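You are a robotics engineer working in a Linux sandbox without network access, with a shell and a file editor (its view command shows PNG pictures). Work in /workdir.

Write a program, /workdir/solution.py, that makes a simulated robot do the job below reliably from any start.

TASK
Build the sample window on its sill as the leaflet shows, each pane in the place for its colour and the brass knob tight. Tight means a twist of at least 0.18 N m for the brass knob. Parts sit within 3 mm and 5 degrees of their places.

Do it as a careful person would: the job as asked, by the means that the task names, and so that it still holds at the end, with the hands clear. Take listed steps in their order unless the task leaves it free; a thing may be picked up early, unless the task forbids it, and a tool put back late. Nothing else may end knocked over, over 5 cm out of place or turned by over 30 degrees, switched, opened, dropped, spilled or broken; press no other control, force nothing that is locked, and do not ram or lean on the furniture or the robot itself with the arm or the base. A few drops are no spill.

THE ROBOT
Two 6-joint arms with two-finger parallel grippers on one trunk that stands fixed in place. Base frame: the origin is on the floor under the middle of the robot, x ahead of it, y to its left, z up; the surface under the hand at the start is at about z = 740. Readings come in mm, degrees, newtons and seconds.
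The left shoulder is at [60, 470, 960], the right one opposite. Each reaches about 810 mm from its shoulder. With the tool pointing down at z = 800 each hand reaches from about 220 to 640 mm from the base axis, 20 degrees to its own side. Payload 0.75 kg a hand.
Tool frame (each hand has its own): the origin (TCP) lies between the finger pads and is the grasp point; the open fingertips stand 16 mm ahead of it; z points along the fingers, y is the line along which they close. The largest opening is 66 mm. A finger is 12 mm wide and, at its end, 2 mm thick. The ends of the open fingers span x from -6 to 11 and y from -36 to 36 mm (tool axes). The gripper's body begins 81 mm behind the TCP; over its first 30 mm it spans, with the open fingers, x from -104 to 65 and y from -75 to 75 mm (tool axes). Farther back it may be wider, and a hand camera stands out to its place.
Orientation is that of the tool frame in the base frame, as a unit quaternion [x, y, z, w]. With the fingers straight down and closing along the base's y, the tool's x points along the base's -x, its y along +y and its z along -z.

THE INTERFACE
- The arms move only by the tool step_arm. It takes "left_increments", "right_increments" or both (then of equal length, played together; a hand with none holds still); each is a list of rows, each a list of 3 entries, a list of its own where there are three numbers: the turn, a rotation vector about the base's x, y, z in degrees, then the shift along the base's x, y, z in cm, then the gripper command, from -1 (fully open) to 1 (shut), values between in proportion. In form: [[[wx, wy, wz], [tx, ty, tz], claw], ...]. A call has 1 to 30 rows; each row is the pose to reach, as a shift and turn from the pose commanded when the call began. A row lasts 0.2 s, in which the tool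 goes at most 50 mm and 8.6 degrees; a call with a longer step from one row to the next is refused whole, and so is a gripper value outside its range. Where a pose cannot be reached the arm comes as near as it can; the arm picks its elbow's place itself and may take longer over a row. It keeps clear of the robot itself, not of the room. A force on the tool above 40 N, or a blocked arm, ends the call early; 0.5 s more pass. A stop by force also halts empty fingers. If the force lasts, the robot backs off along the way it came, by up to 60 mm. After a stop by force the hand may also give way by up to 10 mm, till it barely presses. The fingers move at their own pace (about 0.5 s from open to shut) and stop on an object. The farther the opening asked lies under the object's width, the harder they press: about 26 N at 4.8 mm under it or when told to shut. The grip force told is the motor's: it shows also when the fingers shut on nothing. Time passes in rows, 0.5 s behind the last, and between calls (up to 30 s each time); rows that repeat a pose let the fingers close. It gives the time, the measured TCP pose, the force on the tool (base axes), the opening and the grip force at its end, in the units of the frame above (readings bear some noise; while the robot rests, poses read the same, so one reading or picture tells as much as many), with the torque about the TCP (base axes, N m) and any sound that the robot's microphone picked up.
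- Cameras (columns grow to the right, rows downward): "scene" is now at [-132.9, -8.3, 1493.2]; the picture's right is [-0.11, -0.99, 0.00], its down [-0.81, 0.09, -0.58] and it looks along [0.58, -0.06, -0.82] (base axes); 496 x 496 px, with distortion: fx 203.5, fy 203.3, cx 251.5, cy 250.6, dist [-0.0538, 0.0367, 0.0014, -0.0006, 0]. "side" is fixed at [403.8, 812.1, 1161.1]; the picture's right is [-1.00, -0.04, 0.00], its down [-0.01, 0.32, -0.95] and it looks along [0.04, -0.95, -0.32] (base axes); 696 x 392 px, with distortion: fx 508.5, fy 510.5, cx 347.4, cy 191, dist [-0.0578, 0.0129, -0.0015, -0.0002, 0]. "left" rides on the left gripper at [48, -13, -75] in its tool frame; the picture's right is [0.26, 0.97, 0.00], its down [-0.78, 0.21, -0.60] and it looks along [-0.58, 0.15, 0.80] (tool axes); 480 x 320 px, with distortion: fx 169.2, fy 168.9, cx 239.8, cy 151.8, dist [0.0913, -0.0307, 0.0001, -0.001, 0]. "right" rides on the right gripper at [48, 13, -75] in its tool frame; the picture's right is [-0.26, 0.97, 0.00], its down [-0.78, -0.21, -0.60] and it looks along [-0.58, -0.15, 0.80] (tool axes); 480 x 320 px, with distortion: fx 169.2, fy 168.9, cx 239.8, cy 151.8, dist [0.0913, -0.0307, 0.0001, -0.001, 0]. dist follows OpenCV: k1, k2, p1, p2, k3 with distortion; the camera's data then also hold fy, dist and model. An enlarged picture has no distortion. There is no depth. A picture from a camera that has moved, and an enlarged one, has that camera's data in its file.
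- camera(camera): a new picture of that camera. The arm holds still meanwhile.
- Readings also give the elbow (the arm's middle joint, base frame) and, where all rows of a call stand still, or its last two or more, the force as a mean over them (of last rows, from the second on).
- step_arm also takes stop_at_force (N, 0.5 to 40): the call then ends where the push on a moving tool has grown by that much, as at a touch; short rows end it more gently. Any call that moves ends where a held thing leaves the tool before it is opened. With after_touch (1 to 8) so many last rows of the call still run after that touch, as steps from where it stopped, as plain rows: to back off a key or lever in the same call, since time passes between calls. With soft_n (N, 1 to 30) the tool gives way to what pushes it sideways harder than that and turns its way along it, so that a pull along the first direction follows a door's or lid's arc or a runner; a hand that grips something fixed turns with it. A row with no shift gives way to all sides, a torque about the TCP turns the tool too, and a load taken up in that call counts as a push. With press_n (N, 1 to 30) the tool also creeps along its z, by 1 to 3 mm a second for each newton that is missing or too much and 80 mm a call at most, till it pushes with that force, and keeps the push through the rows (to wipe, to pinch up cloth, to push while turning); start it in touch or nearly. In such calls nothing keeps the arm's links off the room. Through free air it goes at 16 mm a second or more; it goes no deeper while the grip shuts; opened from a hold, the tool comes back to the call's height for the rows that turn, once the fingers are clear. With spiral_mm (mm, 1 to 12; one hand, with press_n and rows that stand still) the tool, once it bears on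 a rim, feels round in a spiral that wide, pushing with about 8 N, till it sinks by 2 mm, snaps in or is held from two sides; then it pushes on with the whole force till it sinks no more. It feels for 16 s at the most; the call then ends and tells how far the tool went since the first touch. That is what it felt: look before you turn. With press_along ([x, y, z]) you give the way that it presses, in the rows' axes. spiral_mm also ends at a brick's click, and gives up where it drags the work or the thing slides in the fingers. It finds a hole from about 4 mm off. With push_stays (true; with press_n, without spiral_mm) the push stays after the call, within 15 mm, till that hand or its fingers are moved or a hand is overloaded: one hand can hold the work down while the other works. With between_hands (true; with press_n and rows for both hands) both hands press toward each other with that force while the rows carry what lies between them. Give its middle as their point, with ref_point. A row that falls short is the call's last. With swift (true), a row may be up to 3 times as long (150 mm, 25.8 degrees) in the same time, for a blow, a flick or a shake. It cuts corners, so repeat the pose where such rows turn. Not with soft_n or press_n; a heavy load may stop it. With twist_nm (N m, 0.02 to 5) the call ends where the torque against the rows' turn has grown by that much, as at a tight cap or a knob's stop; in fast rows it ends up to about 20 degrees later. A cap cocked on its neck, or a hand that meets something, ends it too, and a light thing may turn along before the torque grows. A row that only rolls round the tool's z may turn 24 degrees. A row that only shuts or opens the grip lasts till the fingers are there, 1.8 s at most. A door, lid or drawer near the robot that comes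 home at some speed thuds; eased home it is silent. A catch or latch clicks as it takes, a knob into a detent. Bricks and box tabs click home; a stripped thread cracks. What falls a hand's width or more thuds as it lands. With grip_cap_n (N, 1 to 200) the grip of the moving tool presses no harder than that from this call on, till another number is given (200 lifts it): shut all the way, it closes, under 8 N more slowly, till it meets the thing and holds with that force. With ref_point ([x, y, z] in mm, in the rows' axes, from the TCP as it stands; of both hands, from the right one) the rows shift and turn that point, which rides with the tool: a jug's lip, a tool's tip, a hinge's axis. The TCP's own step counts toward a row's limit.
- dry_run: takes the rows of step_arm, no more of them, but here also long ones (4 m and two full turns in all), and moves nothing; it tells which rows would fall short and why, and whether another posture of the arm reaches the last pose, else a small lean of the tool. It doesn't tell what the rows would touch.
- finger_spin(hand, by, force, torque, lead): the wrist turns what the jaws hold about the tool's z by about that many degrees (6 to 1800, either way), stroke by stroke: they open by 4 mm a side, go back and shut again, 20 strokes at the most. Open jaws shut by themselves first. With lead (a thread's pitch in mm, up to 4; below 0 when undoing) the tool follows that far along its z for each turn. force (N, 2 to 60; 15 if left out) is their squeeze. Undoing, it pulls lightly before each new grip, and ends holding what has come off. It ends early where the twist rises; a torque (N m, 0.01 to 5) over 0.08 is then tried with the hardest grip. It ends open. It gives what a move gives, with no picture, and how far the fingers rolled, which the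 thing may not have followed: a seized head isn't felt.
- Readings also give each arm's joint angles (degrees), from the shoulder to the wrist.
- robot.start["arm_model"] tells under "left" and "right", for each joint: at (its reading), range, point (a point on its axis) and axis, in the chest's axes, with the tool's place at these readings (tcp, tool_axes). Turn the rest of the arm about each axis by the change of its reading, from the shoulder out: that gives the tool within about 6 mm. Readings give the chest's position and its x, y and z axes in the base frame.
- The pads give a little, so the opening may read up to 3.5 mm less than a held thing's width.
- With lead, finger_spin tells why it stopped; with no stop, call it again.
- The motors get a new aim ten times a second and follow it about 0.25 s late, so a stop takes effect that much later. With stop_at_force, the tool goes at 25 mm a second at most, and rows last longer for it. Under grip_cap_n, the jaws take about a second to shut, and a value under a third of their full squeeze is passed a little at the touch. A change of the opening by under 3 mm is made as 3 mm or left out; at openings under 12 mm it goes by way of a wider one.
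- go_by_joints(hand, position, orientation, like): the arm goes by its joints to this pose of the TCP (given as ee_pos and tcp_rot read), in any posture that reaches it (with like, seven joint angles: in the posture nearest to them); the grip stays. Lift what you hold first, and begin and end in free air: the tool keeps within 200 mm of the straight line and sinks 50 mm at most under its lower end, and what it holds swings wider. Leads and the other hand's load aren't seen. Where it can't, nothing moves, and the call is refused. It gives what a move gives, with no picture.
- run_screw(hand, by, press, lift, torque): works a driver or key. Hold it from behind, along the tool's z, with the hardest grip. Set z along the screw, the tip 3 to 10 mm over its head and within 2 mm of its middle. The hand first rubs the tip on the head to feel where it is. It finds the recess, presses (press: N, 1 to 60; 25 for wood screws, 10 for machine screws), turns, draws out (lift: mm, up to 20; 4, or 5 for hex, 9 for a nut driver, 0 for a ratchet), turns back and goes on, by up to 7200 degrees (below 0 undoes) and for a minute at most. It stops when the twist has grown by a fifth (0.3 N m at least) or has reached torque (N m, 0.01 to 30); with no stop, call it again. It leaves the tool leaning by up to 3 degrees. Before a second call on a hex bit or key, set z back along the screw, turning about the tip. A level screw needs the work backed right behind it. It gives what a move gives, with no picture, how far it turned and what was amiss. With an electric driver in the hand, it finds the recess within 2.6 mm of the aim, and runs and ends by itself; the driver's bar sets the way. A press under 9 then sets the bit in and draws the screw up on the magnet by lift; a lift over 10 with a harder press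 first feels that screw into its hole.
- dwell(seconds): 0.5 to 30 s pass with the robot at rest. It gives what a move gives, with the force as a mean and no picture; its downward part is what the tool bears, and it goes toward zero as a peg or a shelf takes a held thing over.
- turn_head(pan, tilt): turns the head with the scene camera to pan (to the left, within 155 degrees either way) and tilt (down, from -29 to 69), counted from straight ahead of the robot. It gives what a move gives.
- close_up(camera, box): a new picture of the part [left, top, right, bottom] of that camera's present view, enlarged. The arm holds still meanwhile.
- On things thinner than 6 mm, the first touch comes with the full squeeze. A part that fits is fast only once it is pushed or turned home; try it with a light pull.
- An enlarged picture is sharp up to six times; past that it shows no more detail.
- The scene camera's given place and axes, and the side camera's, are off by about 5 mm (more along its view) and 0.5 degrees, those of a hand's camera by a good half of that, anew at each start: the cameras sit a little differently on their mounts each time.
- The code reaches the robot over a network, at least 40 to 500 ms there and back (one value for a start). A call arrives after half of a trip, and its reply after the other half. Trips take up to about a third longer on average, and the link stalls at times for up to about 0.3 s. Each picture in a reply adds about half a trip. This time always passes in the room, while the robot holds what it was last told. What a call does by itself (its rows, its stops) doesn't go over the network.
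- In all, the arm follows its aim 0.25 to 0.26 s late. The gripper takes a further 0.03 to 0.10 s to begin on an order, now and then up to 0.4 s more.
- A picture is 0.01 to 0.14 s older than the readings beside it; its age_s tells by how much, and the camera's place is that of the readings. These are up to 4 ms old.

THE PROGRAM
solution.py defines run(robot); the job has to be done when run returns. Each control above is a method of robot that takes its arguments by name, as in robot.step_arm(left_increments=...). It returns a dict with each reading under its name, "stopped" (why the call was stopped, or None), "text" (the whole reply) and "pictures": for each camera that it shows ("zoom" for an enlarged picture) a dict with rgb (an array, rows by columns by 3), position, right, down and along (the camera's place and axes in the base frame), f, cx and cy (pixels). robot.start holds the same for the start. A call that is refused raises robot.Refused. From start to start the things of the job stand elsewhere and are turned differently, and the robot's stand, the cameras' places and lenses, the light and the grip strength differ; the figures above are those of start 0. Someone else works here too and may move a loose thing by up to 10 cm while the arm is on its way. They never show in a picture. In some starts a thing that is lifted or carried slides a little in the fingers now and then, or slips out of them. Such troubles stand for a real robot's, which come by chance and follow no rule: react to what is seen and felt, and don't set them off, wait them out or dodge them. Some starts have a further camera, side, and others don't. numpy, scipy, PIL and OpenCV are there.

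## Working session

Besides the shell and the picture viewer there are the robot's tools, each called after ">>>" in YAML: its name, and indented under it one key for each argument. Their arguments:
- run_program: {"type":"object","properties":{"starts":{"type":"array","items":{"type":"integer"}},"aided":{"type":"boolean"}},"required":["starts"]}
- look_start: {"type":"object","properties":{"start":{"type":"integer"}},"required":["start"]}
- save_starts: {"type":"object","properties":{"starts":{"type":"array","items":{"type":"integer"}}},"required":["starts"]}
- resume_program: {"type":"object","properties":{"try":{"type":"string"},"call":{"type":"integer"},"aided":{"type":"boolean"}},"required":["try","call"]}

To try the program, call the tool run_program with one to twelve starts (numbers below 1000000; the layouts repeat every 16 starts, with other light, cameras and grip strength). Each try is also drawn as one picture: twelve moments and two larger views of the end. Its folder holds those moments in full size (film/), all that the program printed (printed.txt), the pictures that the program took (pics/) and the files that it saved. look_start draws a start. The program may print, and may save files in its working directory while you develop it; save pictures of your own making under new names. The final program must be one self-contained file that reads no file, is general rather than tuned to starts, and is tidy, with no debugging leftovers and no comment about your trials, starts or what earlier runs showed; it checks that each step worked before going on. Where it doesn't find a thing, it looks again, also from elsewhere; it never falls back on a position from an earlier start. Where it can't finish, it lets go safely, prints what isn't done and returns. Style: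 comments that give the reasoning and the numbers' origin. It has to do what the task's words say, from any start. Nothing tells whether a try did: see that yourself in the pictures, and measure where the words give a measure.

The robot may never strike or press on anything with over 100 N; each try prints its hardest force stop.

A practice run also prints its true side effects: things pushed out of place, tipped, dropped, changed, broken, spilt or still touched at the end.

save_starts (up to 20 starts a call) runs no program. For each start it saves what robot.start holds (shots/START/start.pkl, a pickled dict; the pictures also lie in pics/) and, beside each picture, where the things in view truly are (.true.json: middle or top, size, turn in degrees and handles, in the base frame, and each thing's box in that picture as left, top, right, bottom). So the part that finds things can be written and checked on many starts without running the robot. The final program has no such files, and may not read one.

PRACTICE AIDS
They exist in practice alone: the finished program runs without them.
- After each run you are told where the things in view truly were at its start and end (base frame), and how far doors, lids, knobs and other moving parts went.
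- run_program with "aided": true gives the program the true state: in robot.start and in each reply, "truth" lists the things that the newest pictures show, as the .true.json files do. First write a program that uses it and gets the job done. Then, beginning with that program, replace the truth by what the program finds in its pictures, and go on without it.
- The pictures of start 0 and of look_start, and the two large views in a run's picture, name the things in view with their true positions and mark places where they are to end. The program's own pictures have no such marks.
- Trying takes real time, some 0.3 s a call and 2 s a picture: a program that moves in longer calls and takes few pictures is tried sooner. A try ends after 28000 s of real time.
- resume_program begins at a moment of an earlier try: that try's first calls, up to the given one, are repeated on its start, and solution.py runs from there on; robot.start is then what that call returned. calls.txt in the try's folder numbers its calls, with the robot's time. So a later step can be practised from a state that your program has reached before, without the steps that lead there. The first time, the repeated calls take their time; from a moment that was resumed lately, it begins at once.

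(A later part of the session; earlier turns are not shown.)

```bash
cd /workdir; grep -v '^$\|  look' runs/032_start62/printed.txt | awk '/^    /{printf "%s:%s/%s ", $1,$2,$3; next}{print ""; printf "%s", $0}' | cut -c1-900
```

```text
L w27 at(0,16) tilt 5 az 180 camup 119.99999999999999 -210.0
yaw 86.0 [{'name': 'brass knob', 'centre': [426.0, 90.0, 947.0], 'size': [28.0, 28.0, 24.0], 'yaw': 86.0, 'tilt': 0, 'foot_top_z': [935.0, 958.0]}]
idle [ 0.04  0.05  0.01  0.07  0.03  0.02  0.03  0.03  0.06  0.03  0.05  0.01  0.03 -0.01  0.    0.07  0.03  0.01  0.06  0.05  0.    0.07  0.03  0.07  0.05  0.07  0.02  0.04  0.02  0.13] 0.03886641455257727
undone to 131.0
CAP 200 33.0 26.53:128.0/0.07 6:125.0/0.07 9:122.0/0.10 12:119.0/0.15 15:116.0/0.14 18:113.0/0.10 21:110.0/0.14 24:107.0/0.13 27:105.0/0.16 30:102.0/0.25 33:100.0/0.20 36:98.0/0.24 39:95.0/0.31 42:93.0/0.38 45:91.0/0.41 48:88.0/0.47 51:86.0/0.50 54:83.0/0.58 57:81.0/0.62 60:79.0/0.62 63:78.0/0.48 66:78.0/0.52 69:78.0/0.44 72:78.0/0.45 75:78.0/0.39 78:78.0/0.33 81:78.0/0.27 84:78.0/0.17 87:78.0/0.09 90:78.0/0.20 93:77.0/0.38 96:77.0/0.55 99:76.0/0.70 102:76.0/0.58 105:76.0/0.54 108:76.0/0.52 111:75.0/0.41 114:75.0/0.38 117:75.0/0.34 120:75.0/0.30 
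  slip 76.0 -> 75.0 [0.24 0.38 0.44 0.3 ] 32.8
  slip 75.0 -> 74.0 [0.27 0.37 0.44 0.27] 33.2
  slip 74.0 -> 73.0 [0.25 0.28 0.42 0.24] 33.4
  slip 74.0 -> 72.0 [0.25 0.28 0.47 0.27] 32.6
  slip 73.0 -> 72.0 [0.28 0.34 0.44 0.31] 33.1
undone to 76.0
CAP 20 19.3 27.33:73.0/0.29 6:73.0/0.27 9:73.0/0.26 12:73.0/0.16 15:73.0/0.18 18:73.0/0.26 21:73.0/0.25 24:72.0/0.20 27:72.0/0.19 30:72.0/0.18 33:72.0/0.26 36:72.0/0.32 39:72.0/0.29 42:72.0/0.18 45:72.0/0.17 48:72.0/0.19 51:72.0/0.19 54:72.0/0.23 57:72.0/0.24 60:72.0/0.26 63:72.0/0.29 66:72.0/0.25 69:72.0/0.21 72:72.0/0.30 75:72.0/0.33 78:72.0/0.18 81:72.0/0.28 84:72.0/0.20 87:72.0/0.21 90:72.0/0.23 93:71.0/0.28 96:71.0/0.31 99:71.0/0.38 102:71.0/0.30 105:71.0/0.30 108:71.0/0.33 111:71.0/0.41 114:71.0/0.29 117:71.0/0.30 120:71.0/0.20 
  slip 71.0 -> 71.0 [0.19 0.24 0.27 0.24] 19.7
  slip 71.0 -> 71.0 [0.2  0.19 0.25 0.2 ] 20.3
  slip 71.0 -> 70.0 [0.2  0.19 0.3  0.25] 20.8
  slip 71.0 -> 70.0 [0.21 0.29 0.24 0.18] 20.1
  slip 71.0 -> 70.0 [0.21 0.24 0.24 0.21] 20.8
undone to 74.0
CAP 12 9.7 27.73:71.0/0.19 6:71.0/0.18 9:71.0/0.15 12:71.0/0.13 15:71.0/0.10 18:71.0/0.08 21:71.0/0.16 24:71.0/0.19 27:71.0/0.21 30:71.0/0.15 33:71.0/0.11 36:71.0/0.16 39:71.0/0.19 42:71.0/0.19 45:71.0/0.15 48:71.0/0.13 51:71.0/0.10 54:71.0/0.15 57:71.0/0.15 60:71.0/0.14 63:71.0/0.13 66:71.0/0.23 69:71.0/0.25 72:71.0/0.25 75:71.0/0.24 78:71.0/0.26 81:71.0/0.23 84:71.0/0.18 87:71.0/0.20 90:71.0/0.08 93:72.0/-0.04 96:71.0/0.07 99:71.0/0.27 102:71.0/0.30 105:71.0/0.30 108:71.0/0.29 111:71.0/0.26 114:71.0/0.23 117:71.0/0.25 120:71.0/0.23 
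  slip 71.0 -> 71.0 [ 0.12 -0.1   0.25  0.16] 13.8
  slip 71.0 -> 71.0 [0.17 0.17 0.23 0.2 ] 11.3
  slip 71.0 -> 71.0 [0.1  0.18 0.14 0.15] 11.7
  slip 71.0 -> 71.0 [0.15 0.21 0.19 0.15] 11.2
  slip 71.0 -> 71.0 [0.13 0.15 0.14 0.13] 11.6
undone to 74.0
CAP 26 26.0 27.33:71.0/0.34 6:71.0/0.37 9:71.0/0.32 12:71.0/0.25 15:71.0/0.20 18:71.0/0.25 21:71.0/0.30 24:71.0/0.20 27:71.0/0.27 30:71.0/0.26 33:71.0/0.29 36:71.0/0.36 39:70.0/0.36 42:70.0/0.37 45:70.0/0.32 48:70.0/0.27 51:70.0/0.22 54:70.0/0.20 57:70.0/0.30 60:70.0/0.29 63:70.0/0.26 66:70.0/0.31 69:70.0/0.33 72:70.0/0.35 75:69.0/0.43 78:69.0/0.46 81:69.0/0.30 84:69.0/0.38 87:69.0/0.21 90:69.0/0.28 93:69.0/0.29 96:69.0/0.35 99:69.0/0.31 102:69.0/0.35 105:69.0/0.33 108:69.0/0.35 111:69.0/0.44 114:68.0/0.48 117:68.0/0.33 120:68.0/0.40 
  slip 69.0 -> 68.0 [0.29 0.25 0.3  0.34] 27.4
  slip 68.0 -> 67.0 [0.32 0.27 0.28 0.29] 25.6
  slip 68.0 -> 67.0 [0.29 0.21 0.23 0.36] 27.0
  slip 68.0 -> 67.0 [0.29 0.22 0.25 0.36] 27.0
  slip 67.0 -> 66.0 [0.23 0.26 0.31 0.4 ] 27.1
```

```bash
cd /workdir; wc -l src/*.py; cat dev/mk.sh; cat dev/build.sh; cat src/a_base.py src/b_shapes.py
```

```text
   151 src/a_base.py
   139 src/b_shapes.py
   183 src/c_edges.py
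   207 src/d_world.py
   205 src/e_rig.py
   352 src/f_find.py
   473 src/g_plan.py
   569 src/h_job.py
    14 src/z_run.py
  2293 total
#!/bin/bash
# usage: mk.sh tail upto [state.pkl]
cd /workdir; python3 - "$2" "$3" > /tmp/state.py <<'P'
import sys,zlib,base64,pickle
print('UPTO =',sys.argv[1])
if sys.argv[2]:
    b=open(sys.argv[2],'rb').read(); print('STATE =',repr(base64.b64encode(zlib.compress(b)).decode())); print('call',pickle.loads(b)['call'],file=sys.stderr)
else: print('STATE = None')
P
dev/build.sh dev/devtools.py dev/layouts.py /tmp/state.py $1
#!/bin/bash
# usage: build.sh tail-file...
cd /workdir; cat src/[a-y]_*.py "$@" > solution.py; python3 -m py_compile solution.py && wc -l solution.py
"""Builds the sample window: posts, lower panes, bars, upper panes, head rail, knob.

The parts fit within about half a millimetre, but the arms are soft and lie degrees away from
their readings. So one filter estimates the errors of arms and cameras together with the pose of
every part, from the parts' edges in close-ups, and each move is aimed through that estimate.
Lengths are mm and angles radians unless a name or comment says degrees.
"""
import collections
import contextlib
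import functools
import itertools

import cv2
import numpy as np
from scipy import ndimage
from scipy.spatial import ConvexHull
from scipy.spatial.transform import Rotation

# ---------------------------------------------------------------- rigid motions

DEG = np.pi / 180


def norm(v, axis=None):
    return np.linalg.norm(v, axis=axis)


def unit(v):
    return np.asarray(v, float) / norm(v)


def frame(place=(0, 0, 0), axes=None):
    pose = np.eye(4)
    pose[:3, 3] = place
    if axes is not None:
        pose[:3, :3] = axes
    return pose


def turn(axis, angle):
    pose = np.eye(4)
    i, j = {'x': (1, 2), 'y': (2, 0), 'z': (0, 1)}[axis]
    pose[i, i] = pose[j, j] = np.cos(angle)
    pose[j, i] = np.sin(angle)
    pose[i, j] = -pose[j, i]
    return pose


def turns(axis, *degrees):
    return [turn(axis, angle * DEG) for angle in degrees]


ROUND = turns('z', *range(0, 360, 15))


def inv(pose):
    return frame(-pose[:3, :3].T @ pose[:3, 3], pose[:3, :3].T)


def apply(pose, points):
    return np.asarray(points, float) @ pose[:3, :3].T + pose[:3, 3]


def raised(pose, height):
    return frame((0, 0, height)) @ pose


def backed(pose, distance):
    return pose @ frame((0, 0, -distance))


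def nudge(step):
    """The pose for a shift and a rotation vector."""
    return frame(step[:3], cv2.Rodrigues(np.array(step[3:], float))[0])


def gap(a, b):
    """Shift and rotation vector from pose a to pose b, in a's axes."""
    d = inv(a) @ b
    return np.r_[d[:3, 3], Rotation.from_matrix(d[:3, :3]).as_rotvec()]


def adjoint(pose):
    """Maps a small motion in the pose's own axes to the same motion about the base origin."""
    out = np.zeros((6, 6))
    out[:3, :3] = out[3:, 3:] = pose[:3, :3]
    out[:3, 3:] = np.cross(pose[:3, 3], pose[:3, :3].T).T
    return out


def spread(shift, degrees):
    """Six standard deviations from a shift and an angle, each one number or three."""
    return np.r_[np.ones(3) * shift, np.ones(3) * degrees * DEG]


# ---------------------------------------------------------------- the arms' kinematics

# Link lengths and ranges are those of robot.start["arm_model"], whose third joint is fixed. The
# elbow's and the wrist's ranges end here 7 or 8 degrees before they are straight.
SIDES = {'left': 1, 'right': -1}
OTHER = {'left': 'right', 'right': 'left'}
UPPER_ARM, FOREARM, HAND = (59.55, 0, 300), 300, 199.74
LOWEST = np.radians([-175, -104, 18, -175, 8, -175])
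HIGHEST = np.radians([175, 70, 178, 175, 126, 175])
JOINT_AXES = 'zyyzyz'
JOINT_STEPS = [frame(p) for p in ((0, 0, 0), (0, 0, 0), UPPER_ARM, (0, 0, FOREARM), (0, 0, 0), (0, 0, 0))]
TOOL_STEP = frame((0, 0, HAND))


def shoulder(hand):
    return np.array([60, 470 * SIDES[hand], 960.])


def chain(hand, q):
    """The frames behind each of the six joints, then the tool's."""
    pose, frames = frame(shoulder(hand)), []
    for step, axis, angle in zip(JOINT_STEPS, JOINT_AXES, q):
        pose = pose @ step @ turn(axis, angle)
        frames.append(pose)
    return frames + [pose @ TOOL_STEP]


def forward(hand, q):
    return chain(hand, q)[-1]


def inverse(hand, pose):
    """Joint angles (elbow up, wrist not flipped) for a tool pose or many; NaN where too far."""
    x, y, z = (pose[..., :3, 3] - HAND * pose[..., :3, 2] - shoulder(hand)).T
    upper, skew = norm(UPPER_ARM), np.arctan2(UPPER_ARM[0], UPPER_ARM[2])
    cosine = (x * x + y * y + z * z - upper ** 2 - FOREARM ** 2) / (2 * upper * FOREARM)
    bend, waist = np.arccos(np.where(np.abs(cosine) <= 1, cosine, np.nan)), np.arctan2(y, x)
    slope = np.arctan2(np.hypot(x, y), z) + bend - np.arctan2(FOREARM * np.sin(bend), upper + FOREARM * cosine)
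    # The tool's axes along the base's, then along the forearm's, which slopes that far from upright.
    x, y, z = pose[..., 0, :3].T, pose[..., 1, :3].T, pose[..., 2, :3].T
    x, y = np.cos(waist) * x + np.sin(waist) * y, np.cos(waist) * y - np.sin(waist) * x
    x, z = np.cos(slope) * x - np.sin(slope) * z, np.sin(slope) * x + np.cos(slope) * z
    return np.array([waist, slope - bend - skew, bend + skew, np.arctan2(y[2], x[2]),
                     np.arccos(np.clip(z[2], -1, 1)), np.arctan2(z[1], -z[0])]).T


def joint_room(q):
    """Angle left to the nearest end of a range, the stretched elbow or the straight wrist."""
    return np.nan_to_num(np.minimum(q - LOWEST, HIGHEST - q).min(-1), nan=-1)


def pointing(place, heading, tilt):
    """A tool pose that leans by tilt from straight down toward the heading."""
    return frame(place) @ turn('z', heading) @ turn('y', np.pi - tilt)


# ---------------------------------------------------------------- shapes

TABLE = 740
# Rough colours under even light; only the steps between neighbouring colours are compared.
COLOURS = {'table': (105, 103, 105), 'wood': (160, 110, 68), 'white': (215, 207, 203),
           'dark': (42, 42, 45), 'hole': (70, 45, 28), 'brass': (190, 150, 60),
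           'robot': (45, 43, 43), 'finger': (40, 38, 38), 'unknown': (120, 115, 105),
           'bronze': (120, 65, 40), 'green': (50, 140, 70), 'frosted': (205, 200, 205),
           'blue': (50, 85, 180), 'red': (180, 48, 50)}
OPACITY = {'bronze': .5, 'green': .5, 'frosted': .75, 'blue': .55}


class Solid:
    """A convex piece of one material, with its face planes and edges."""

    def __init__(self, corners, stuff):
        self.corners, self.stuff = np.array(corners, float), stuff
        hull = ConvexHull(self.corners)
        _, first = np.unique(np.round(hull.equations, 4) + 0., axis=0, return_index=True)
        self.planes = hull.equations[np.sort(first)]
        on = (np.abs(self.corners @ self.planes[:, :3].T + self.planes[:, 3]) < 1e-3).astype(int)
        self.edges = np.argwhere(np.triu(on @ on.T >= 2, 1))
        low, high = self.corners.min(0), self.corners.max(0)
        self.middle, self.half = (low + high) / 2, (high - low) / 2


def box(xs, ys, zs, stuff):
    return Solid(list(itertools.product(xs, ys, zs)), stuff)


def loft(sections, stuff):
    """A solid through rectangles, each given as (x range, y range, z)."""
    return Solid([(x, y, z) for xs, ys, z in sections for x in xs for y in ys], stuff)


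def lathe(x, profile, stuff, sides=16):
    """A round solid about the vertical through x, from (radius, z) pairs."""
    mean = 2 / (1 + np.cos(np.pi / sides))
    return Solid([(x + mean * r * np.cos(a), mean * r * np.sin(a), z)
                  for r, z in profile for a in np.arange(sides) * 2 * np.pi / sides], stuff)


def pm(size, middle=0):
    return middle - size, middle + size


# The parts' sizes were measured in close-ups. In every part x runs along the window's width,
# y through it and z up; a post's origin is its shoulder, the sill's and the blocks' their top.
PITCH, POST, TENON, GROOVE = 124, 147, 22, 3.15
DOWEL, STUD = 14, 30


def post(core, top):
    return [box(pm(13), (GROOVE, 12), (0, POST), 'white'), box(pm(13), (-12, -GROOVE), (0, POST), 'white'),
            box(core, pm(GROOVE), (0, POST), 'white'), top,
            loft([(pm(6), pm(7.5), 0), (pm(6), pm(7.5), 2 - TENON), (pm(4), pm(5.5), -TENON)], 'wood')]


SHAPES = {
    'sill': [box(pm(170), pm(50), (-30, -27), 'dark'), box(pm(165), pm(45), (-27, 0), 'wood'),
             box(pm(PITCH), pm(GROOVE), (-1, .02), 'hole')]
    + [box(pm(6.5, x), pm(8), (-1, .02), 'hole') for x in (-PITCH, 0, PITCH)],
    'post block': [box(pm(40), pm(105), (-28, 0), 'wood')],
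    'pane block': [box(pm(65), pm(100), (-20, 0), 'wood')]
    + [box(pm(58), pm(3, y), (-1, .02), 'hole') for y in (-75, -25, 25, 75)],
    'stile': post((-13, 6), lathe(0, [(4, POST), (4, POST + DOWEL - 2.7), (2.3, POST + DOWEL)], 'wood')),
    'mullion': post(pm(6), lathe(0, [(3, POST), (3, POST + STUD)], 'brass')),
    'bar': [box(pm(48.3), (3, 10), pm(8), 'white'), box(pm(48.3), (-10, -3), pm(8), 'white'),
            box(pm(48.3), pm(3), pm(4.5), 'white'),
            box((48.3, 55.5), pm(2.5), pm(4.5), 'wood'), box((-55.5, -48.3), pm(2.5), pm(4.5), 'wood')],
    'rail': [box(pm(145), pm(14), pm(9), 'white')]
    + [lathe(x, [(r, 8), (r, 9.02)], 'hole', 8) for x, r in ((-PITCH, 4.45), (0, 3.6), (PITCH, 4.45))],
    'knob': [lathe(0, [(9.8, 0), (9.8, 3.7), (8.6, 4.9)], 'brass'), lathe(0, [(3.3, -.02), (3.3, 1)], 'dark', 8),
             lathe(0, [(7, 6), (13.9, 9.2), (13.9, 20.4), (10.5, 23.2)], 'brass')],
    'level': [box(pm(225), pm(11), (0, 52), 'red')],
    'leaflet': [loft([(pm(210), pm(96), 0), (pm(210), (73, 77), 245)], 'white')],
}
for tint in OPACITY:
    SHAPES[tint] = [loft([(pm(53), pm(2.5), -36), (pm(55.5), pm(2.5), -33.5),
                          (pm(55.5), pm(2.5), 33.5), (pm(53), pm(2.5), 36)], tint)]
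TABLE_TOP = box((165, 1000), pm(750), (700, TABLE), 'table')
DECK = box((-300, 157), pm(700), (700, 883), 'robot')

# The gripper in its tool frame, measured in pictures of it; a finger's y counts from its pad.
FINGER_TIP = [((-4.2, 5.85), (-.3, 1.1), 16), ((-18.5, 14), (3.6, 19.4), -25)]
FINGER_ROOT = [((-20, 15), (3.6, 20), -25), ((-28, 26), (4, 26), -36), ((-26, 22), (5, 27), -48),
               ((-20, 20), (7, 27), -72)]
FINGER_BOXES = [((-6, 7), (0, 3.5), (11, 16)), ((-8.5, 8.5), (0, 6.5), (4, 11)), ((-12, 10.5), (0, 11), (-6, 4)),
                ((-16, 13), (2, 16), (-16, -6)), ((-20, 16), (3, 20), (-26, -16)), ((-24, 20), (4, 23), (-30, -26)),
                ((-27, 24), (4, 25), (-34, -30)), ((-28, 26), (4, 27), (-48, -34)), ((-21, 21), (6, 27), (-72, -48))]
HAND_BODY = [box((-35, 28), pm(76), (-95, -69), 'robot'), box((-40, 25), pm(26), (-135, -95), 'robot'),
             box(pm(35), pm(35), (-225, -135), 'robot'), box((-112, -35), pm(26), (-137, -87), 'robot')]
LENS_BOX = {hand: box((25, 68), pm(16, -15 * side), (-98, -70), 'robot') for hand, side in SIDES.items()}
ARM_LINKS = {1: box((-30, 80), pm(32), (0, 320), 'robot'), 2: box(pm(32), pm(32), (-30, FOREARM), 'robot')}
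FINGER_SOLIDS = [loft(FINGER_TIP, 'finger'), loft(FINGER_ROOT, 'robot')]
FINGER_BLOCKS = [box(*b, 'robot') for b in FINGER_BOXES]


def fingers(tool, opening, solids):
    """(pose, solid) of both fingers; the second is the mirror image of the first."""
    pad = frame((0, opening / 2, 0))
    return [(pose, s) for pose in (tool @ pad, tool @ np.diag([1., -1, 1, 1]) @ pad) for s in solids]


class Boxes:
    """Oriented boxes, for clearance tests."""

    def __init__(self, middle, axes, half):
        self.middle, self.axes, self.half = middle, axes, half

    @classmethod
    def of(cls, pieces):
        pieces = [(pose, s) for pose, s in pieces if s.stuff != 'hole']
        return cls(np.array([apply(pose, s.middle) for pose, s in pieces]).reshape(-1, 3),
                   np.array([pose[:3, :3] for pose, _ in pieces]).reshape(-1, 3, 3),
                   np.array([s.half for _, s in pieces]).reshape(-1, 3))

    def at(self, pose):
        return Boxes(apply(pose, self.middle), pose[:3, :3] @ self.axes, self.half)

    def __add__(self, other):
        return Boxes(*(np.concatenate([getattr(self, k), getattr(other, k)]) for k in ('middle', 'axes', 'half')))

    def clearance(self, other, enough=40):
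        """A lower bound of the distance (separating axes), negative if they overlap."""
        offset = other.middle[None] - self.middle[:, None]
        outside = np.abs(np.einsum('abi,bij->abj', offset, other.axes)) - other.half
        i, j = np.nonzero(norm(np.maximum(outside, 0), 2) - norm(self.half, 1)[:, None] < enough)
        if not len(i):
            return enough
        a, b = self.axes[i].transpose(0, 2, 1), other.axes[j].transpose(0, 2, 1)
        u, v = a[:, :, None], b[:, None]
        across = (u[..., [1, 2, 0]] * v[..., [2, 0, 1]] - u[..., [2, 0, 1]] * v[..., [1, 2, 0]]).reshape(-1, 9, 3)
        ways = np.concatenate([a, b, across / np.maximum(norm(across, 2), 1e-3)[..., None]], 1)
        apart = (np.abs(ways @ offset[i, j][..., None]) - np.abs(ways @ self.axes[i]) @ self.half[i][..., None]
                 - np.abs(ways @ other.axes[j]) @ other.half[j][..., None])
        return min(enough, apart.max(1).min())
```

```bash
cd /workdir; cat src/g_plan.py
```

```text
# ---------------------------------------------------------------- planning

PAD = 8       # the pads bear on a part this far ahead of the tool's origin
TIP = 16      # and the fingers end this far ahead of it
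LEEWAY = 8    # room between each open finger and the part as the hand comes
LET_GO = 4    # the same as it leaves
BACK = 45     # length of the straight way in and out, and of the lift off a support
NEAR = 14     # fine moves begin this far off a guide or a block
# A part is first brought here from its guides' mouth: over the stud, which stands 30 over the
# posts, and toward the robot, where the reach is easier.
HOVER = (0, -20, 38)
PARKED = {hand: pointing((340, 450 * side, 1100), -55 * DEG * side, 30 * DEG) for hand, side in SIDES.items()}


class Grip:
    """A way to hold a part: the tool's pose in the part's frame, and the width between the pads.

    like: the grip that it amounts to, if the part is round or is turned square by the pads.
    """

    def __init__(self, pose, width, like=None):
        self.pose, self.width, self.like = pose, width, like or self


def grips_round(points, closings, step=10):
    """Grips at these points for each (heading of the closing line, width), from all round."""
    return [Grip(backed(frame(point) @ turn('z', heading + flip) @ turn('y', np.pi - lean), PAD), width)
            for point in points for heading, width in closings for flip in (0, np.pi)
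            for lean in np.radians(np.arange(-180, 180, step))]


POST_GRIPS = grips_round([(0, 0, z) for z in (35, 60, 85, 110, 132)], [(0, 24), (np.pi / 2, 26)])
PANE_GRIPS = grips_round([(x, 0, z) for x in (-42, -21, 0, 21, 42) for z in (-28, 0, 28)
                          if z or abs(x) > 40], [(0, 5)])
KNOB_GRIPS = [Grip(backed(frame((0, 0, z)) @ turn('y', np.pi - lean * DEG), PAD), 27.4)
              for z in (16, 20) for lean in range(-180, 180, 5)]
TURNING_GRIPS = [g for g in KNOB_GRIPS[:72] if g.pose[2, 2] < -.45]


def side_grips(xs, width):
    """Grips across the height of a bar or rail, for when it has fallen on its side."""
    return [Grip(turn('x', np.pi / 2) @ g.pose, width) for g in grips_round([(x, 0, z) for x in xs for z in pm(4)], [(0, width)], 15)]


GRIPS = {'stile': POST_GRIPS, 'mullion': POST_GRIPS, **{tint: PANE_GRIPS for tint in OPACITY},
         'bar': grips_round([(x, 0, z) for x in (-34, -17, 0, 17, 34) for z in (-6, 8)], [(0, 20)], 5) + side_grips((-34, 0, 34), 16),
         'rail': grips_round([(x, 0, z) for x in range(-100, 101, 20) for z in pm(4)], [(0, 28)]) + side_grips((-60, 0, 60), 18),
         'knob': KNOB_GRIPS + [Grip(way @ g.pose, g.width, g) for g in KNOB_GRIPS for way in ROUND[1:]]}
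# Where a part may change hands: over the table's near edge, upright or turned any way.
MEETINGS = np.array([frame(place, axes) for place in ((330, 0, 1000), (400, 0, 1030), (310, 70, 1010), (310, -70, 1010))
                     for axes in [way[:3, :3] for way in ROUND] + list(Rotation.random(500, 0).as_matrix())])


def part_boxes(name):
    """Boxes round a part in its own frame."""
    if name == 'leaflet':
        return Boxes.of([(frame((0, -10, 122)) @ turn('x', -35 * DEG), box(pm(215), pm(12), pm(155), 'white'))])
    if name == 'level':  # its ends are seen poorly
        return Boxes.of([(np.eye(4), box(pm(260), pm(17), (0, 57), 'red'))])
    return Boxes.of((np.eye(4), s) for s in SHAPES[PARTS[name]])


def hopeless(hand, poses):
    """A quick test for tool poses that lie beyond a joint's end by more than the arm's errors."""
    return joint_room(inverse(hand, np.array(poses))).min() < -6 * DEG


def awkward(tool):
    """Whether the fingers point upward, or one of them is under the other."""
    return tool[2, 2] > .1 or abs(tool[2, 1]) > .8


class Seat:
    """A place in the window: its pose, and how a part goes down into it.

    entry: height over the place at which the part meets its guides; leading: the points that
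    meet them; play: how far off these may be; most_fall: greatest height from which the guides
    bring the part home by themselves; bite: how deep it has to be to be surely in them;
    stops: heights on the way down at which it is checked.
    """

    def __init__(self, sill, relative, entry, leading, play, most_fall=0, bite=3.5, stops=()):
        self.relative, self.pose, self.play = relative, sill @ relative, np.array(play)
        self.entry, self.leading, self.most_fall, self.bite = entry, np.array(leading, float), most_fall, bite
        self.hover, self.stops = frame(sill[:3, :3] @ HOVER) @ raised(self.pose, entry), (entry - 12, *stops)


# Heights over the sill's top, stacked from its groove's floor, 72 mm panes and the bar's web.
LOWER_PANE = 32
BAR = LOWER_PANE + 36 + 4.5
UPPER_PANE = BAR + 4.5 + 36
RAIL_TOP = POST + 18
THREAD = 6  # set on the stud, the knob rests this far over the rail: six turns of 1 mm
LEFT_BAY, RIGHT_BAY = -PITCH / 2, PITCH / 2
WINDOW = Boxes.of([(np.eye(4), box(pm(155), pm(25), (0, RAIL_TOP + 15), 'white'))])

# The leaflet's steps 2 to 7: what goes where (x and z on the sill; x runs to the robot's right).
STEPS = [(('mullion',), 0, 0), (STILES, -PITCH, 0), (STILES, PITCH, 0),
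         (('bronze',), RIGHT_BAY, LOWER_PANE), (('frosted',), LEFT_BAY, LOWER_PANE),
         (BARS, LEFT_BAY, BAR), (BARS, RIGHT_BAY, BAR),
         (('green',), RIGHT_BAY, UPPER_PANE), (('blue',), LEFT_BAY, UPPER_PANE),
         (('rail',), 0, POST + 9),
         (('knob',), 0, RAIL_TOP + THREAD)]


def seats_for(sill, name, x, z):
    """The seats at this place in the sill's frame, one for each way round that the part fits."""
    kind, place = PARTS[name], frame((x, 0, z))
    both = place, place @ turn('z', np.pi)
    if kind in ('stile', 'mullion'):
        return [Seat(sill, p, TENON, [(0, 0, -TENON)], (.8, .8)) for p in ([both[x > 0]] if x else both)]
    if kind == 'knob':
        return [Seat(sill, place @ way, STUD - 18 - THREAD, [(0, 0, 0)], (.6, .6)) for way in ROUND]
    if kind == 'rail':  # it meets the stud first, and the stiles' dowels 16 mm lower
        return [Seat(sill, p, STUD, [(k, 0, -9) for k in (-PITCH, 0, PITCH)], (.6, .6), stops=[DOWEL - 7]) for p in both]
    # A bar may be let go once its tongues are in the grooves; a pane has to be in by over half.
    half, guided, bite = (8, 8, 6) if kind == 'bar' else (36, 40, 3.5)
    entry = POST - z + half
    return [Seat(sill, p, entry, [(k, 0, -half) for k in pm(55)], (.8, .5), entry - guided, bite) for p in both]


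class Planner:
    """Chooses grips, hand-overs, pushes and paths that are in reach and clear of all that is known."""
    BODY = {hand: Boxes.of((np.eye(4), s) for s in HAND_BODY + [LENS_BOX[hand]]) for hand in SIDES}
    DECK = Boxes.of([(np.eye(4), DECK)])
    LINKS = {k: Boxes.of([(np.eye(4), s)]) for k, s in ARM_LINKS.items()}

    def __init__(self, world):
        self.world, self.finger_boxes, self.usable = world, {}, {}
        self.dare = 0    # margins (mm, degrees) that are given up where nothing else goes
        self.tried = []  # (hand, tool pose) used in this step; after a setback others are preferred

    def fingers(self, opening):
        opening = round(min(opening, FULL_OPENING))
        if opening not in self.finger_boxes:
            self.finger_boxes[opening] = Boxes.of(fingers(np.eye(4), opening, FINGER_BLOCKS))
        return self.finger_boxes[opening]

    def hand(self, hand, opening):
        return self.BODY[hand] + self.fingers(opening)

    def arm(self, hand, q, tip):
        """The arm's boxes at these readings; tip: the boxes that ride with the tool."""
        frames = self.world.bent_chain(hand, q)[0]
        return sum((link.at(frames[k]) for k, link in self.LINKS.items()), tip.at(frames[6]))

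    def loaded(self, hand):
        """The hand as it is, with what it holds."""
        boxes, name = self.hand(hand, self.world.opening[hand]), self.world.held(hand)
        return boxes + part_boxes(name).at(self.world.relative[name]) if name else boxes

    def room(self, *without):
        """Boxes of the furniture and of the parts that no hand holds."""
        names = [n for n, carrier in self.world.carrier.items() if n not in without and carrier not in SIDES]
        return sum((part_boxes(n).at(self.world.pose(n)) for n in names),
                   Boxes.of((np.eye(4), s) for s in (TABLE_TOP, DECK)))

    def strain(self, hand, poses, easy=25):
        """A cost for coming within easy degrees of a joint's end at these tool poses; None beyond."""
        if hopeless(hand, poses):
            return None
        readings = [self.world.readings_for(hand, pose) for pose in poses]
        least = min(map(joint_room, readings)) / DEG
        if least < 4 - self.dare:
            return None
        # The robot refuses poses that, as read, bring the hand within some 15 mm of its deck.
        if any(self.BODY[hand].at(forward(hand, q)).clearance(self.DECK, 20) < 18 - self.dare for q in readings):
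            return None
        return 1.5 * max(0, 1 - least / easy) ** 2

    def grudge(self, hand, tool):
        return sum(3 * np.exp(-norm(gap(pose, tool) / spread(30, 30)) ** 2) for its, pose in self.tried if its == hand)

    def clear(self, hand, pose, opening, room, body=6, tips=1.5):
        """Whether the hand is clear at a pose; the fingers may come closer than the rest."""
        if self.fingers(opening).at(pose).clearance(room, tips) < tips - self.dare:
            return False
        forearm = self.LINKS[2].at(chain(hand, inverse(hand, pose))[2])
        return (self.BODY[hand].at(pose) + forearm).clearance(room, body) >= body

    def grips(self, name):
        """The part's grips at which it is clear of the gripper's body, for each hand."""
        kind = PARTS[name]
        if kind not in self.usable:
            boxes = part_boxes(name)
            self.usable[kind] = [(hand, g) for hand in SIDES for g in GRIPS[kind]
                                 if self.BODY[hand].at(g.pose).clearance(boxes, 5) >= 5]
        return self.usable[kind]

    def burden(self, name, grip, pose):
        """A cost for a part that hangs off to one side of the pads, a leaning tool and a shallow hold."""
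        tool = pose @ grip.pose
        lever = apply(pose, middle_of(name)) - apply(tool, (0, 0, PAD))
        depth = apply(pose, corners_of(name))[:, 2].max() - apply(tool, (0, 0, TIP))[2]
        lean = np.arccos(np.clip(-tool[2, 2], -1, 1))
        return (norm(lever[:2]) / 35) ** 2 + (lean / (65 * DEG)) ** 2 + max(0, 35 - depth) / 70

    def pick_cost(self, name, hand, grip, pose, room):
        tool = pose @ grip.pose
        ways = [tool, backed(tool, BACK / 2), backed(tool, BACK), raised(tool, BACK / 2), raised(tool, BACK)]
        if awkward(tool) or hopeless(hand, ways):
            return None
        if not all(self.clear(hand, p, grip.width + 2 * LEEWAY, room) for p in ways):
            return None
        strain = self.strain(hand, ways[::2])
        return None if strain is None else strain + self.burden(name, grip, pose) + self.grudge(hand, tool)

    def place_cost(self, name, hand, grip, seat, room):
        """Cost of seating a part with this grip, and the height from which it is left to slide."""
        tool = seat.pose @ grip.pose
        if awkward(tool) or hopeless(hand, [seat.hover @ grip.pose, raised(tool, seat.entry + NEAR)]):
            return None
        opening, fall, most = grip.width + 2 * LET_GO, np.inf, seat.most_fall + 5 * self.dare * (name in OPACITY)
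        heights = np.r_[np.arange(seat.entry + NEAR, most, -15), np.arange(most, 0, -2), 0]
        q = inverse(hand, raised(tool, heights[0]))
        bend = inv(self.world.bent_chain(hand, q)[0][6]) @ forward(hand, q)
        for height in heights:
            pose = raised(tool, height)
            if (joint_room(inverse(hand, pose @ bend)) < (6 - self.dare) * DEG or not self.clear(hand, pose, opening, room, 5)
                    or self.fingers(grip.width - 1).at(pose).clearance(room) < 2.5 - self.dare / 2):
                break
            fall = height
        if fall > most:
            return None
        ways = [backed(raised(tool, fall), d) for d in (0, BACK / 2, BACK)] + [seat.hover @ grip.pose]
        # Fine moves go astray near a stretched elbow or a straight wrist, so the entry needs more room.
        strains = self.strain(hand, ways), self.strain(hand, [raised(tool, seat.entry)], 45)
        if None in strains or not all(self.clear(hand, p, opening, room, 5) for p in ways):
            return None
        camera = inv(raised(tool, seat.entry) @ self.world.mount[hand])
        seen = apply(camera, apply(raised(seat.pose, seat.entry), seat.leading))
        hidden = np.mean((np.abs(seen[:, :2]) > seen[:, 2:] * (1.3, .85)).any(1))
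        cost = strains[0] + 2 * strains[1] + 2 * self.burden(name, grip, seat.pose) + self.grudge(hand, tool)
        return cost + hidden + fall / 15, fall

    def fall(self, hand, name, seat):
        """The height at which the part, as it is held now, has to be let go."""
        grip = Grip(inv(self.world.relative[name]), self.world.opening[hand] + 1)
        for self.dare in range(self.dare, 5, 2):
            found = self.place_cost(name, hand, grip, seat, self.room(name))
            if found:
                return found[1]
        raise Setback(f'the {name} cannot be seated as it is held')

    def picks(self, name, pose, room):
        """(cost, hand, grip) of the ways to take a part that lies at this pose, the best first."""
        for grips in self.grips(name), self.askew(name, pose, room):
            costs = [(cost, hand, g) for hand, g in grips if (cost := self.pick_cost(name, hand, g, pose, room)) is not None]
            if costs:
                return sorted(((cost + abs(g.width - g.like.width) / 8, hand, g) for cost, hand, g in costs), key=lambda c: c[0])
        return []

    def askew(self, name, pose, room):
        """Grips that come at a bar or rail off square, rolled or skewed, for where no other reaches."""
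        if PARTS[name] in ('bar', 'rail'):
            skews = [('x', -12), ('x', 12)] + [('z', angle) for angle in (-15, 15, -30, 30, -45, 45)]
            for (axis, angle), (hand, grip) in itertools.product(skews, self.grips(name)):
                point, angle = frame(apply(grip.pose, (0, 0, PAD))), angle * DEG
                spin = point @ turn(axis, angle) @ inv(point)
                if not awkward(pose @ grip.pose) and part_boxes(name).at(raised(pose @ spin, 6)).clearance(room, 2) >= 2:
                    yield hand, Grip(spin @ grip.pose, grip.width / np.cos(angle) + 16 * np.tan(abs(angle)), grip)  # pads: 16 mm

    def places(self, name, seats, among):
        """(cost, hand, grip, seat, fall) of the ways to seat a part, the best first."""
        room = self.room(name)
        costs = ((self.place_cost(name, hand, g, seat, room), hand, g, seat) for hand, g in among for seat in seats)
        return sorted(((c[0], hand, g, seat, c[1]) for c, hand, g, seat in costs if c), key=lambda c: c[0])

    def handover(self, name, starts, places, limit=np.inf):
        """The cheapest route under limit on which the part changes hands in the air, or None."""
        poses, room, eases = MEETINGS @ frame(-middle_of(name)), self.room(name), {}

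        def ease(hand, grip):
            """Per meeting: degrees of room in the joints, less some for a tilted or levering load."""
            if (hand, grip) not in eases:
                tools = poses @ grip.pose
                least = np.minimum(*(joint_room(inverse(hand, backed(tools, d))) for d in (0, BACK))) / DEG
                lever = norm((tools @ (0, 0, PAD, 1) - MEETINGS[:, :, 3])[:, :2], 1)
                eases[hand, grip] = np.where(least > 12, np.minimum(least, 35) - lever / 4 + 5 * (poses[:, 2, 2] - 1), -np.inf)
            return eases[hand, grip]

        pairs = ((a[0] + b[0] + 2, *a[1:], *b[1:3]) for a in starts for b in places if a[1] != b[1])
        for cost, giver, first, taker, taken in sorted((p for p in pairs if p[0] < limit), key=lambda p: p[0]):
            given = first.like
            if norm((given.pose - taken.pose) @ (0, 0, PAD, 1)) < 35 or norm((given.pose - taken.pose) @ (0, 0, -100, 1)) < 130:
                continue
            both = np.minimum(ease(giver, given), ease(taker, taken))
            giving, taking = self.hand(giver, given.width + 2 * LET_GO), self.hand(taker, taken.width + 2 * LEEWAY)
            if both.max() < 5 or any(giving.at(backed(given.pose, out)).clearance(taking.at(backed(taken.pose, back)), 12) < 12
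                                     for out, back in ((0, 0), (0, BACK / 2), (BACK / 2, 0), (0, BACK), (BACK, 0))):
                continue
            for k in np.argsort(-both)[:min(8, (both >= 5).sum())]:
                tools = [(hand, backed(poses[k] @ g.pose, d)) for hand, g in ((giver, given), (taker, taken)) for d in (0, BACK)]
                arms = [self.arm(hand, inverse(hand, tool), self.BODY[hand]) for hand, tool in tools[::2]]
                if (arms[0].clearance(arms[1], 20) >= 20 and part_boxes(name).at(poses[k]).clearance(room, 20) >= 20
                        and all(self.clear(hand, tool, FULL_OPENING, room, 20, 20) for hand, tool in tools)):
                    return cost, giver, first, ('pass', poses[k], taken)
        return None

    def relay(self, name, starts, places):
        """A first hand-over to any grip from which a second one leads to the seat, or None."""
        holder = starts[0][1]
        middles = [(norm(apply(g.pose, (0, 0, PAD)) - middle_of(name)) / 35, hand, g) for hand, g in self.grips(name)
                   if hand != holder and g.like is g]
        for middle in sorted(middles, key=lambda m: m[0]):
            if (first := self.handover(name, starts[:1], [middle])) and self.handover(name, [middle], places):
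                return first
        return None

    def spots(self, name, room, side=np.eye(4)):
        """Poses on the table, the handiest first, in which a part has 20 mm of room all round."""
        boxes, corners, table = part_boxes(name).at(side), apply(side, corners_of(name)), self.world.table
        wide = Boxes(boxes.middle, boxes.axes, boxes.half + (20, 20, 0) @ np.abs(boxes.axes))
        for spot, way in itertools.product(self.world.free_spots, ROUND[::2]):
            pose = frame((*spot, TABLE - corners[:, 2].min())) @ way
            over = np.abs(apply(pose, corners) - table.middle)[:, :2] - table.half[:2]
            if over.max() < 10 and wide.at(raised(pose, 3)).clearance(room, 2) >= 2:
                yield pose @ side

    def stopover(self, name, starts, places, room, limit=np.inf, side=np.eye(4)):
        """The cheapest route under limit on which the part is laid on a free spot and taken anew."""
        best = None
        for tried, pose in enumerate(self.spots(name, room, side)):
            if not starts or not places or starts[0][0] + places[0][0] + 3 >= limit or best and tried > 150:
                break
            puts = ((cost + more, hand, g) for cost, hand, g in starts[:15]
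                    if (more := self.pick_cost(name, hand, g.like, pose, room)) is not None)
            gets = (cost + more for cost, hand, g, _, _ in places[:15] for spun in ROUND[::2 if name == 'knob' else 24]
                    if (more := self.pick_cost(name, hand, g, pose @ spun, room)) is not None)
            put = next(puts, None)
            cost = put[0] + next(gets, np.inf) + 3 if put else np.inf
            if cost < limit:
                limit, best = cost, (cost, *put[1:], ('rest', pose))
        return best

    def rest(self, hand):
        """A pose on a free spot in which the hand can lay down what it holds, or None."""
        name, room = self.world.held(hand), self.room()
        grip = self.starts(name, room)[0][2]
        sides = [np.eye(4)] if PARTS[name] in STANDING else turns('x', 90, -90) + turns('y', 90, -90)
        return next((pose for side in sides for pose in self.spots(name, room, side)
                     if self.pick_cost(name, hand, grip, pose, room) is not None), None)

    def starts(self, name, room):
        """The ways to take a part, or the grip in which it is held already."""
        holder = self.world.carrier[name]
        if holder not in SIDES:
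            return self.picks(name, self.world.pose(name), room)
        return [(0, holder, Grip(inv(self.world.relative[name]), self.world.opening[holder] + 1))]

    def route(self, name, seats):
        """How a part gets to its seat: cost, first hand and grip, and what that hand then does.

        A hand-over costs as much as a slide of 30 mm, a stop on the table half as much again.
        """
        room = self.room(name)
        starts = self.starts(name, room)
        places = self.places(name, seats, [(hand, g) for hand, g in self.grips(name) if g.like is g]) if starts else []
        direct = self.places(name, seats, [starts[0][1:]]) if self.world.carrier[name] in SIDES else places
        first = {(hand, g.like): (cost, g) for cost, hand, g in starts[::-1]}
        best = min(((first[hand, g][0] + cost, hand, first[hand, g][1], ('seat', seat, fall))
                    for cost, hand, g, seat, fall in direct if (hand, g) in first), key=lambda r: r[0], default=(np.inf,))
        best = self.handover(name, starts, places, best[0]) or best
        if PARTS[name] in ('bar', 'rail', 'knob'):
            best = self.stopover(name, starts, places, room, best[0]) or best
        if name == 'knob' and len(best) == 1:  # from upside down it is righted by way of its side
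            return next(filter(None, (self.stopover(name, starts, places, room, side=s) for s in turns('y', 90, -90))), None)
        return best if len(best) > 1 else self.relay(name, starts, places) if places else None

    def fetch(self, name, seats):
        """A route to a free spot for a part that the built window would hide or cut off, else None."""
        room, sill = self.room(name), self.world.pose('sill')
        later = room + WINDOW.at(sill)
        along, behind, _ = apply(inv(sill), self.world.pose(name)[:3, 3])
        lying = self.world.carrier[name] not in SIDES
        if lying and not (behind > 0 and abs(along) < 200) and self.picks(name, self.world.pose(name), later):
            return None
        places = self.places(name, seats, [(hand, g) for hand, g in self.grips(name) if g.like is g])
        starts = self.starts(name, room)
        return self.stopover(name, starts, places, later) or not lying and self.stopover(name, starts, places, room)

    def pull(self, block):
        """How to draw a block nearer if a part in it is out of reach: handle, hand, grip and shift.

        The handle is its nearest part; pulled by that, the block follows like a trailer.
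        """
        world, here = self.world, self.world.pose(block)
        load = sorted(world.load_of(block), key=lambda n: world.relative[n][1, 3])
        bare, rest = self.room(*PARTS), self.room(block, *load)

        def easy(shift, most):
            picks = (self.picks(name, frame(shift) @ world.pose(name), bare) for name in load[::-1])
            return all(p and p[0][0] < most for p in picks)

        if len(load) < 2 or easy(np.zeros(3), 2.5):
            return None
        boxes = sum((part_boxes(n).at(world.relative[n]) for n in load), part_boxes(block))
        handles = self.picks(load[0], world.pose(load[0]), self.room(load[0]))
        for most, length, angle in itertools.product((1.2, 2.3), range(20, 130, 10), (0, -15, 15, -30, 30)):
            shift = (here @ turn('z', angle * DEG))[:3, 1] * -length
            if all(boxes.at(raised(frame(k * shift) @ here, 14)).clearance(rest, 8) >= 8 for k in (.5, 1)) and easy(shift, most):
                for _, hand, grip in handles:
                    if self.pick_cost(load[0], hand, grip, frame(shift) @ world.pose(load[0]), rest) is not None:
                        return load[0], hand, grip, shift
        return None

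    def push(self, block, shift):
        """Hand and tool pose at which both open fingertips touch the side that faces away from shift."""
        here, half, room = self.world.pose(block), SHAPES[block][0].half, self.room(block)
        inward = max((here[:3, k] * sign for k in (0, 1) for sign in (1, -1)), key=lambda way: way @ shift)
        tip = (here[:3, 3] - inward * (np.abs(inward @ here[:3, :3]) @ half + 3)) * (1, 1, 0) + (0, 0, TABLE + 11)
        options = []
        for hand, tilt, roll in itertools.product(SIDES, (5, 15, 25, 35, 45, 55), (0, np.pi)):
            tool = backed(pointing(tip, np.arctan2(inward[1], inward[0]), tilt * DEG) @ turn('z', roll), TIP)
            ends = [frame(-NEAR * unit(shift)) @ tool, frame(shift) @ tool]
            ways = [backed(end, d) for end in ends for d in (0, BACK)]
            strain = self.strain(hand, ways)
            if strain is not None and all(self.clear(hand, p, FULL_OPENING, room, 10) for p in ways):
                options.append((strain + tilt / 100, hand, tool))
        return min(options, key=lambda o: o[0])[1:] if options else None

    def strokes(self, knob):
        """The best way to turn the knob on its stud: hand, grip, first and last heading; or None.

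        The stud is mostly out of reach from straight above, so the leaning tool swings round it.
        """
        room, found = self.room('knob'), []
        for hand, grip in itertools.product(SIDES, TURNING_GRIPS):
            run, last = [], None
            for heading in np.radians(np.arange(360, -365, -5)):
                tool = frame(knob) @ turn('z', heading) @ grip.pose
                q = inverse(hand, tool)
                fine = (joint_room(q) > 8 * DEG and q[2] > 36 * DEG and joint_room(inverse(hand, backed(tool, BACK))) > 4 * DEG
                        and self.clear(hand, tool, grip.width + 2 * LEEWAY, room, 6, 3))
                if not fine or run and np.abs(q - last).max() > 20 * DEG:
                    if len(run) > 4:
                        found.append((hand, grip, run[0], run[-1]))
                    run = []
                if fine:
                    run, last = run + [heading], q
        return max(found, key=lambda s: s[2] - s[3], default=None)

    def path(self, hand, target):
        """Joint readings through which the hand gets to a pose with its load, or None."""
        world, other = self.world, OTHER[hand]
        start, goal, tip = world.joints[hand], world.readings_for(hand, target), self.loaded(hand)
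        if joint_room(goal) < 0:
            return None
        room = self.room() + self.DECK.at(frame((8, 0, 8))) + self.arm(other, world.joints[other], self.loaded(other))
        ends = [(world.pose(hand)[:3, 3], self.arm(hand, start, tip).clearance(room)),
                (target[:3, 3], self.arm(hand, goal, tip).clearance(room))]

        def free(a, b):
            # Soft joints stray up to 15 mm on the way; near an end, its own room must do.
            for q in np.linspace(a, b, int(np.abs(b - a).max() / (1.5 * DEG)) + 3)[1:]:
                place = forward(hand, q)[:3, 3]
                needed = min(18, *(clear - 1 + max(0, norm(place - end) - 20) / 6 for end, clear in ends))
                if self.arm(hand, q, tip).clearance(room, needed) < needed:
                    return False
            return True

        def aside(q, scale):
            pose = forward(hand, q)
            shift = scale * (world.rng.normal(size=3) * 50 + (-20, 20 * SIDES[hand], 70))
            return inverse(hand, frame(shift) @ backed(pose, scale * world.rng.uniform(0, 60)))

        if free(start, goal):
            return [goal]
        for scale in np.linspace(.3, 2.5, 120):
            a, b = aside(start, scale), aside(goal, scale)
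            if min(joint_room(a), joint_room(b)) > 3 * DEG and free(start, a) and free(goal, b) and free(a, b):
                return [b, goal] if free(start, b) else [a, goal] if free(a, goal) else [a, b, goal]
        return None
```

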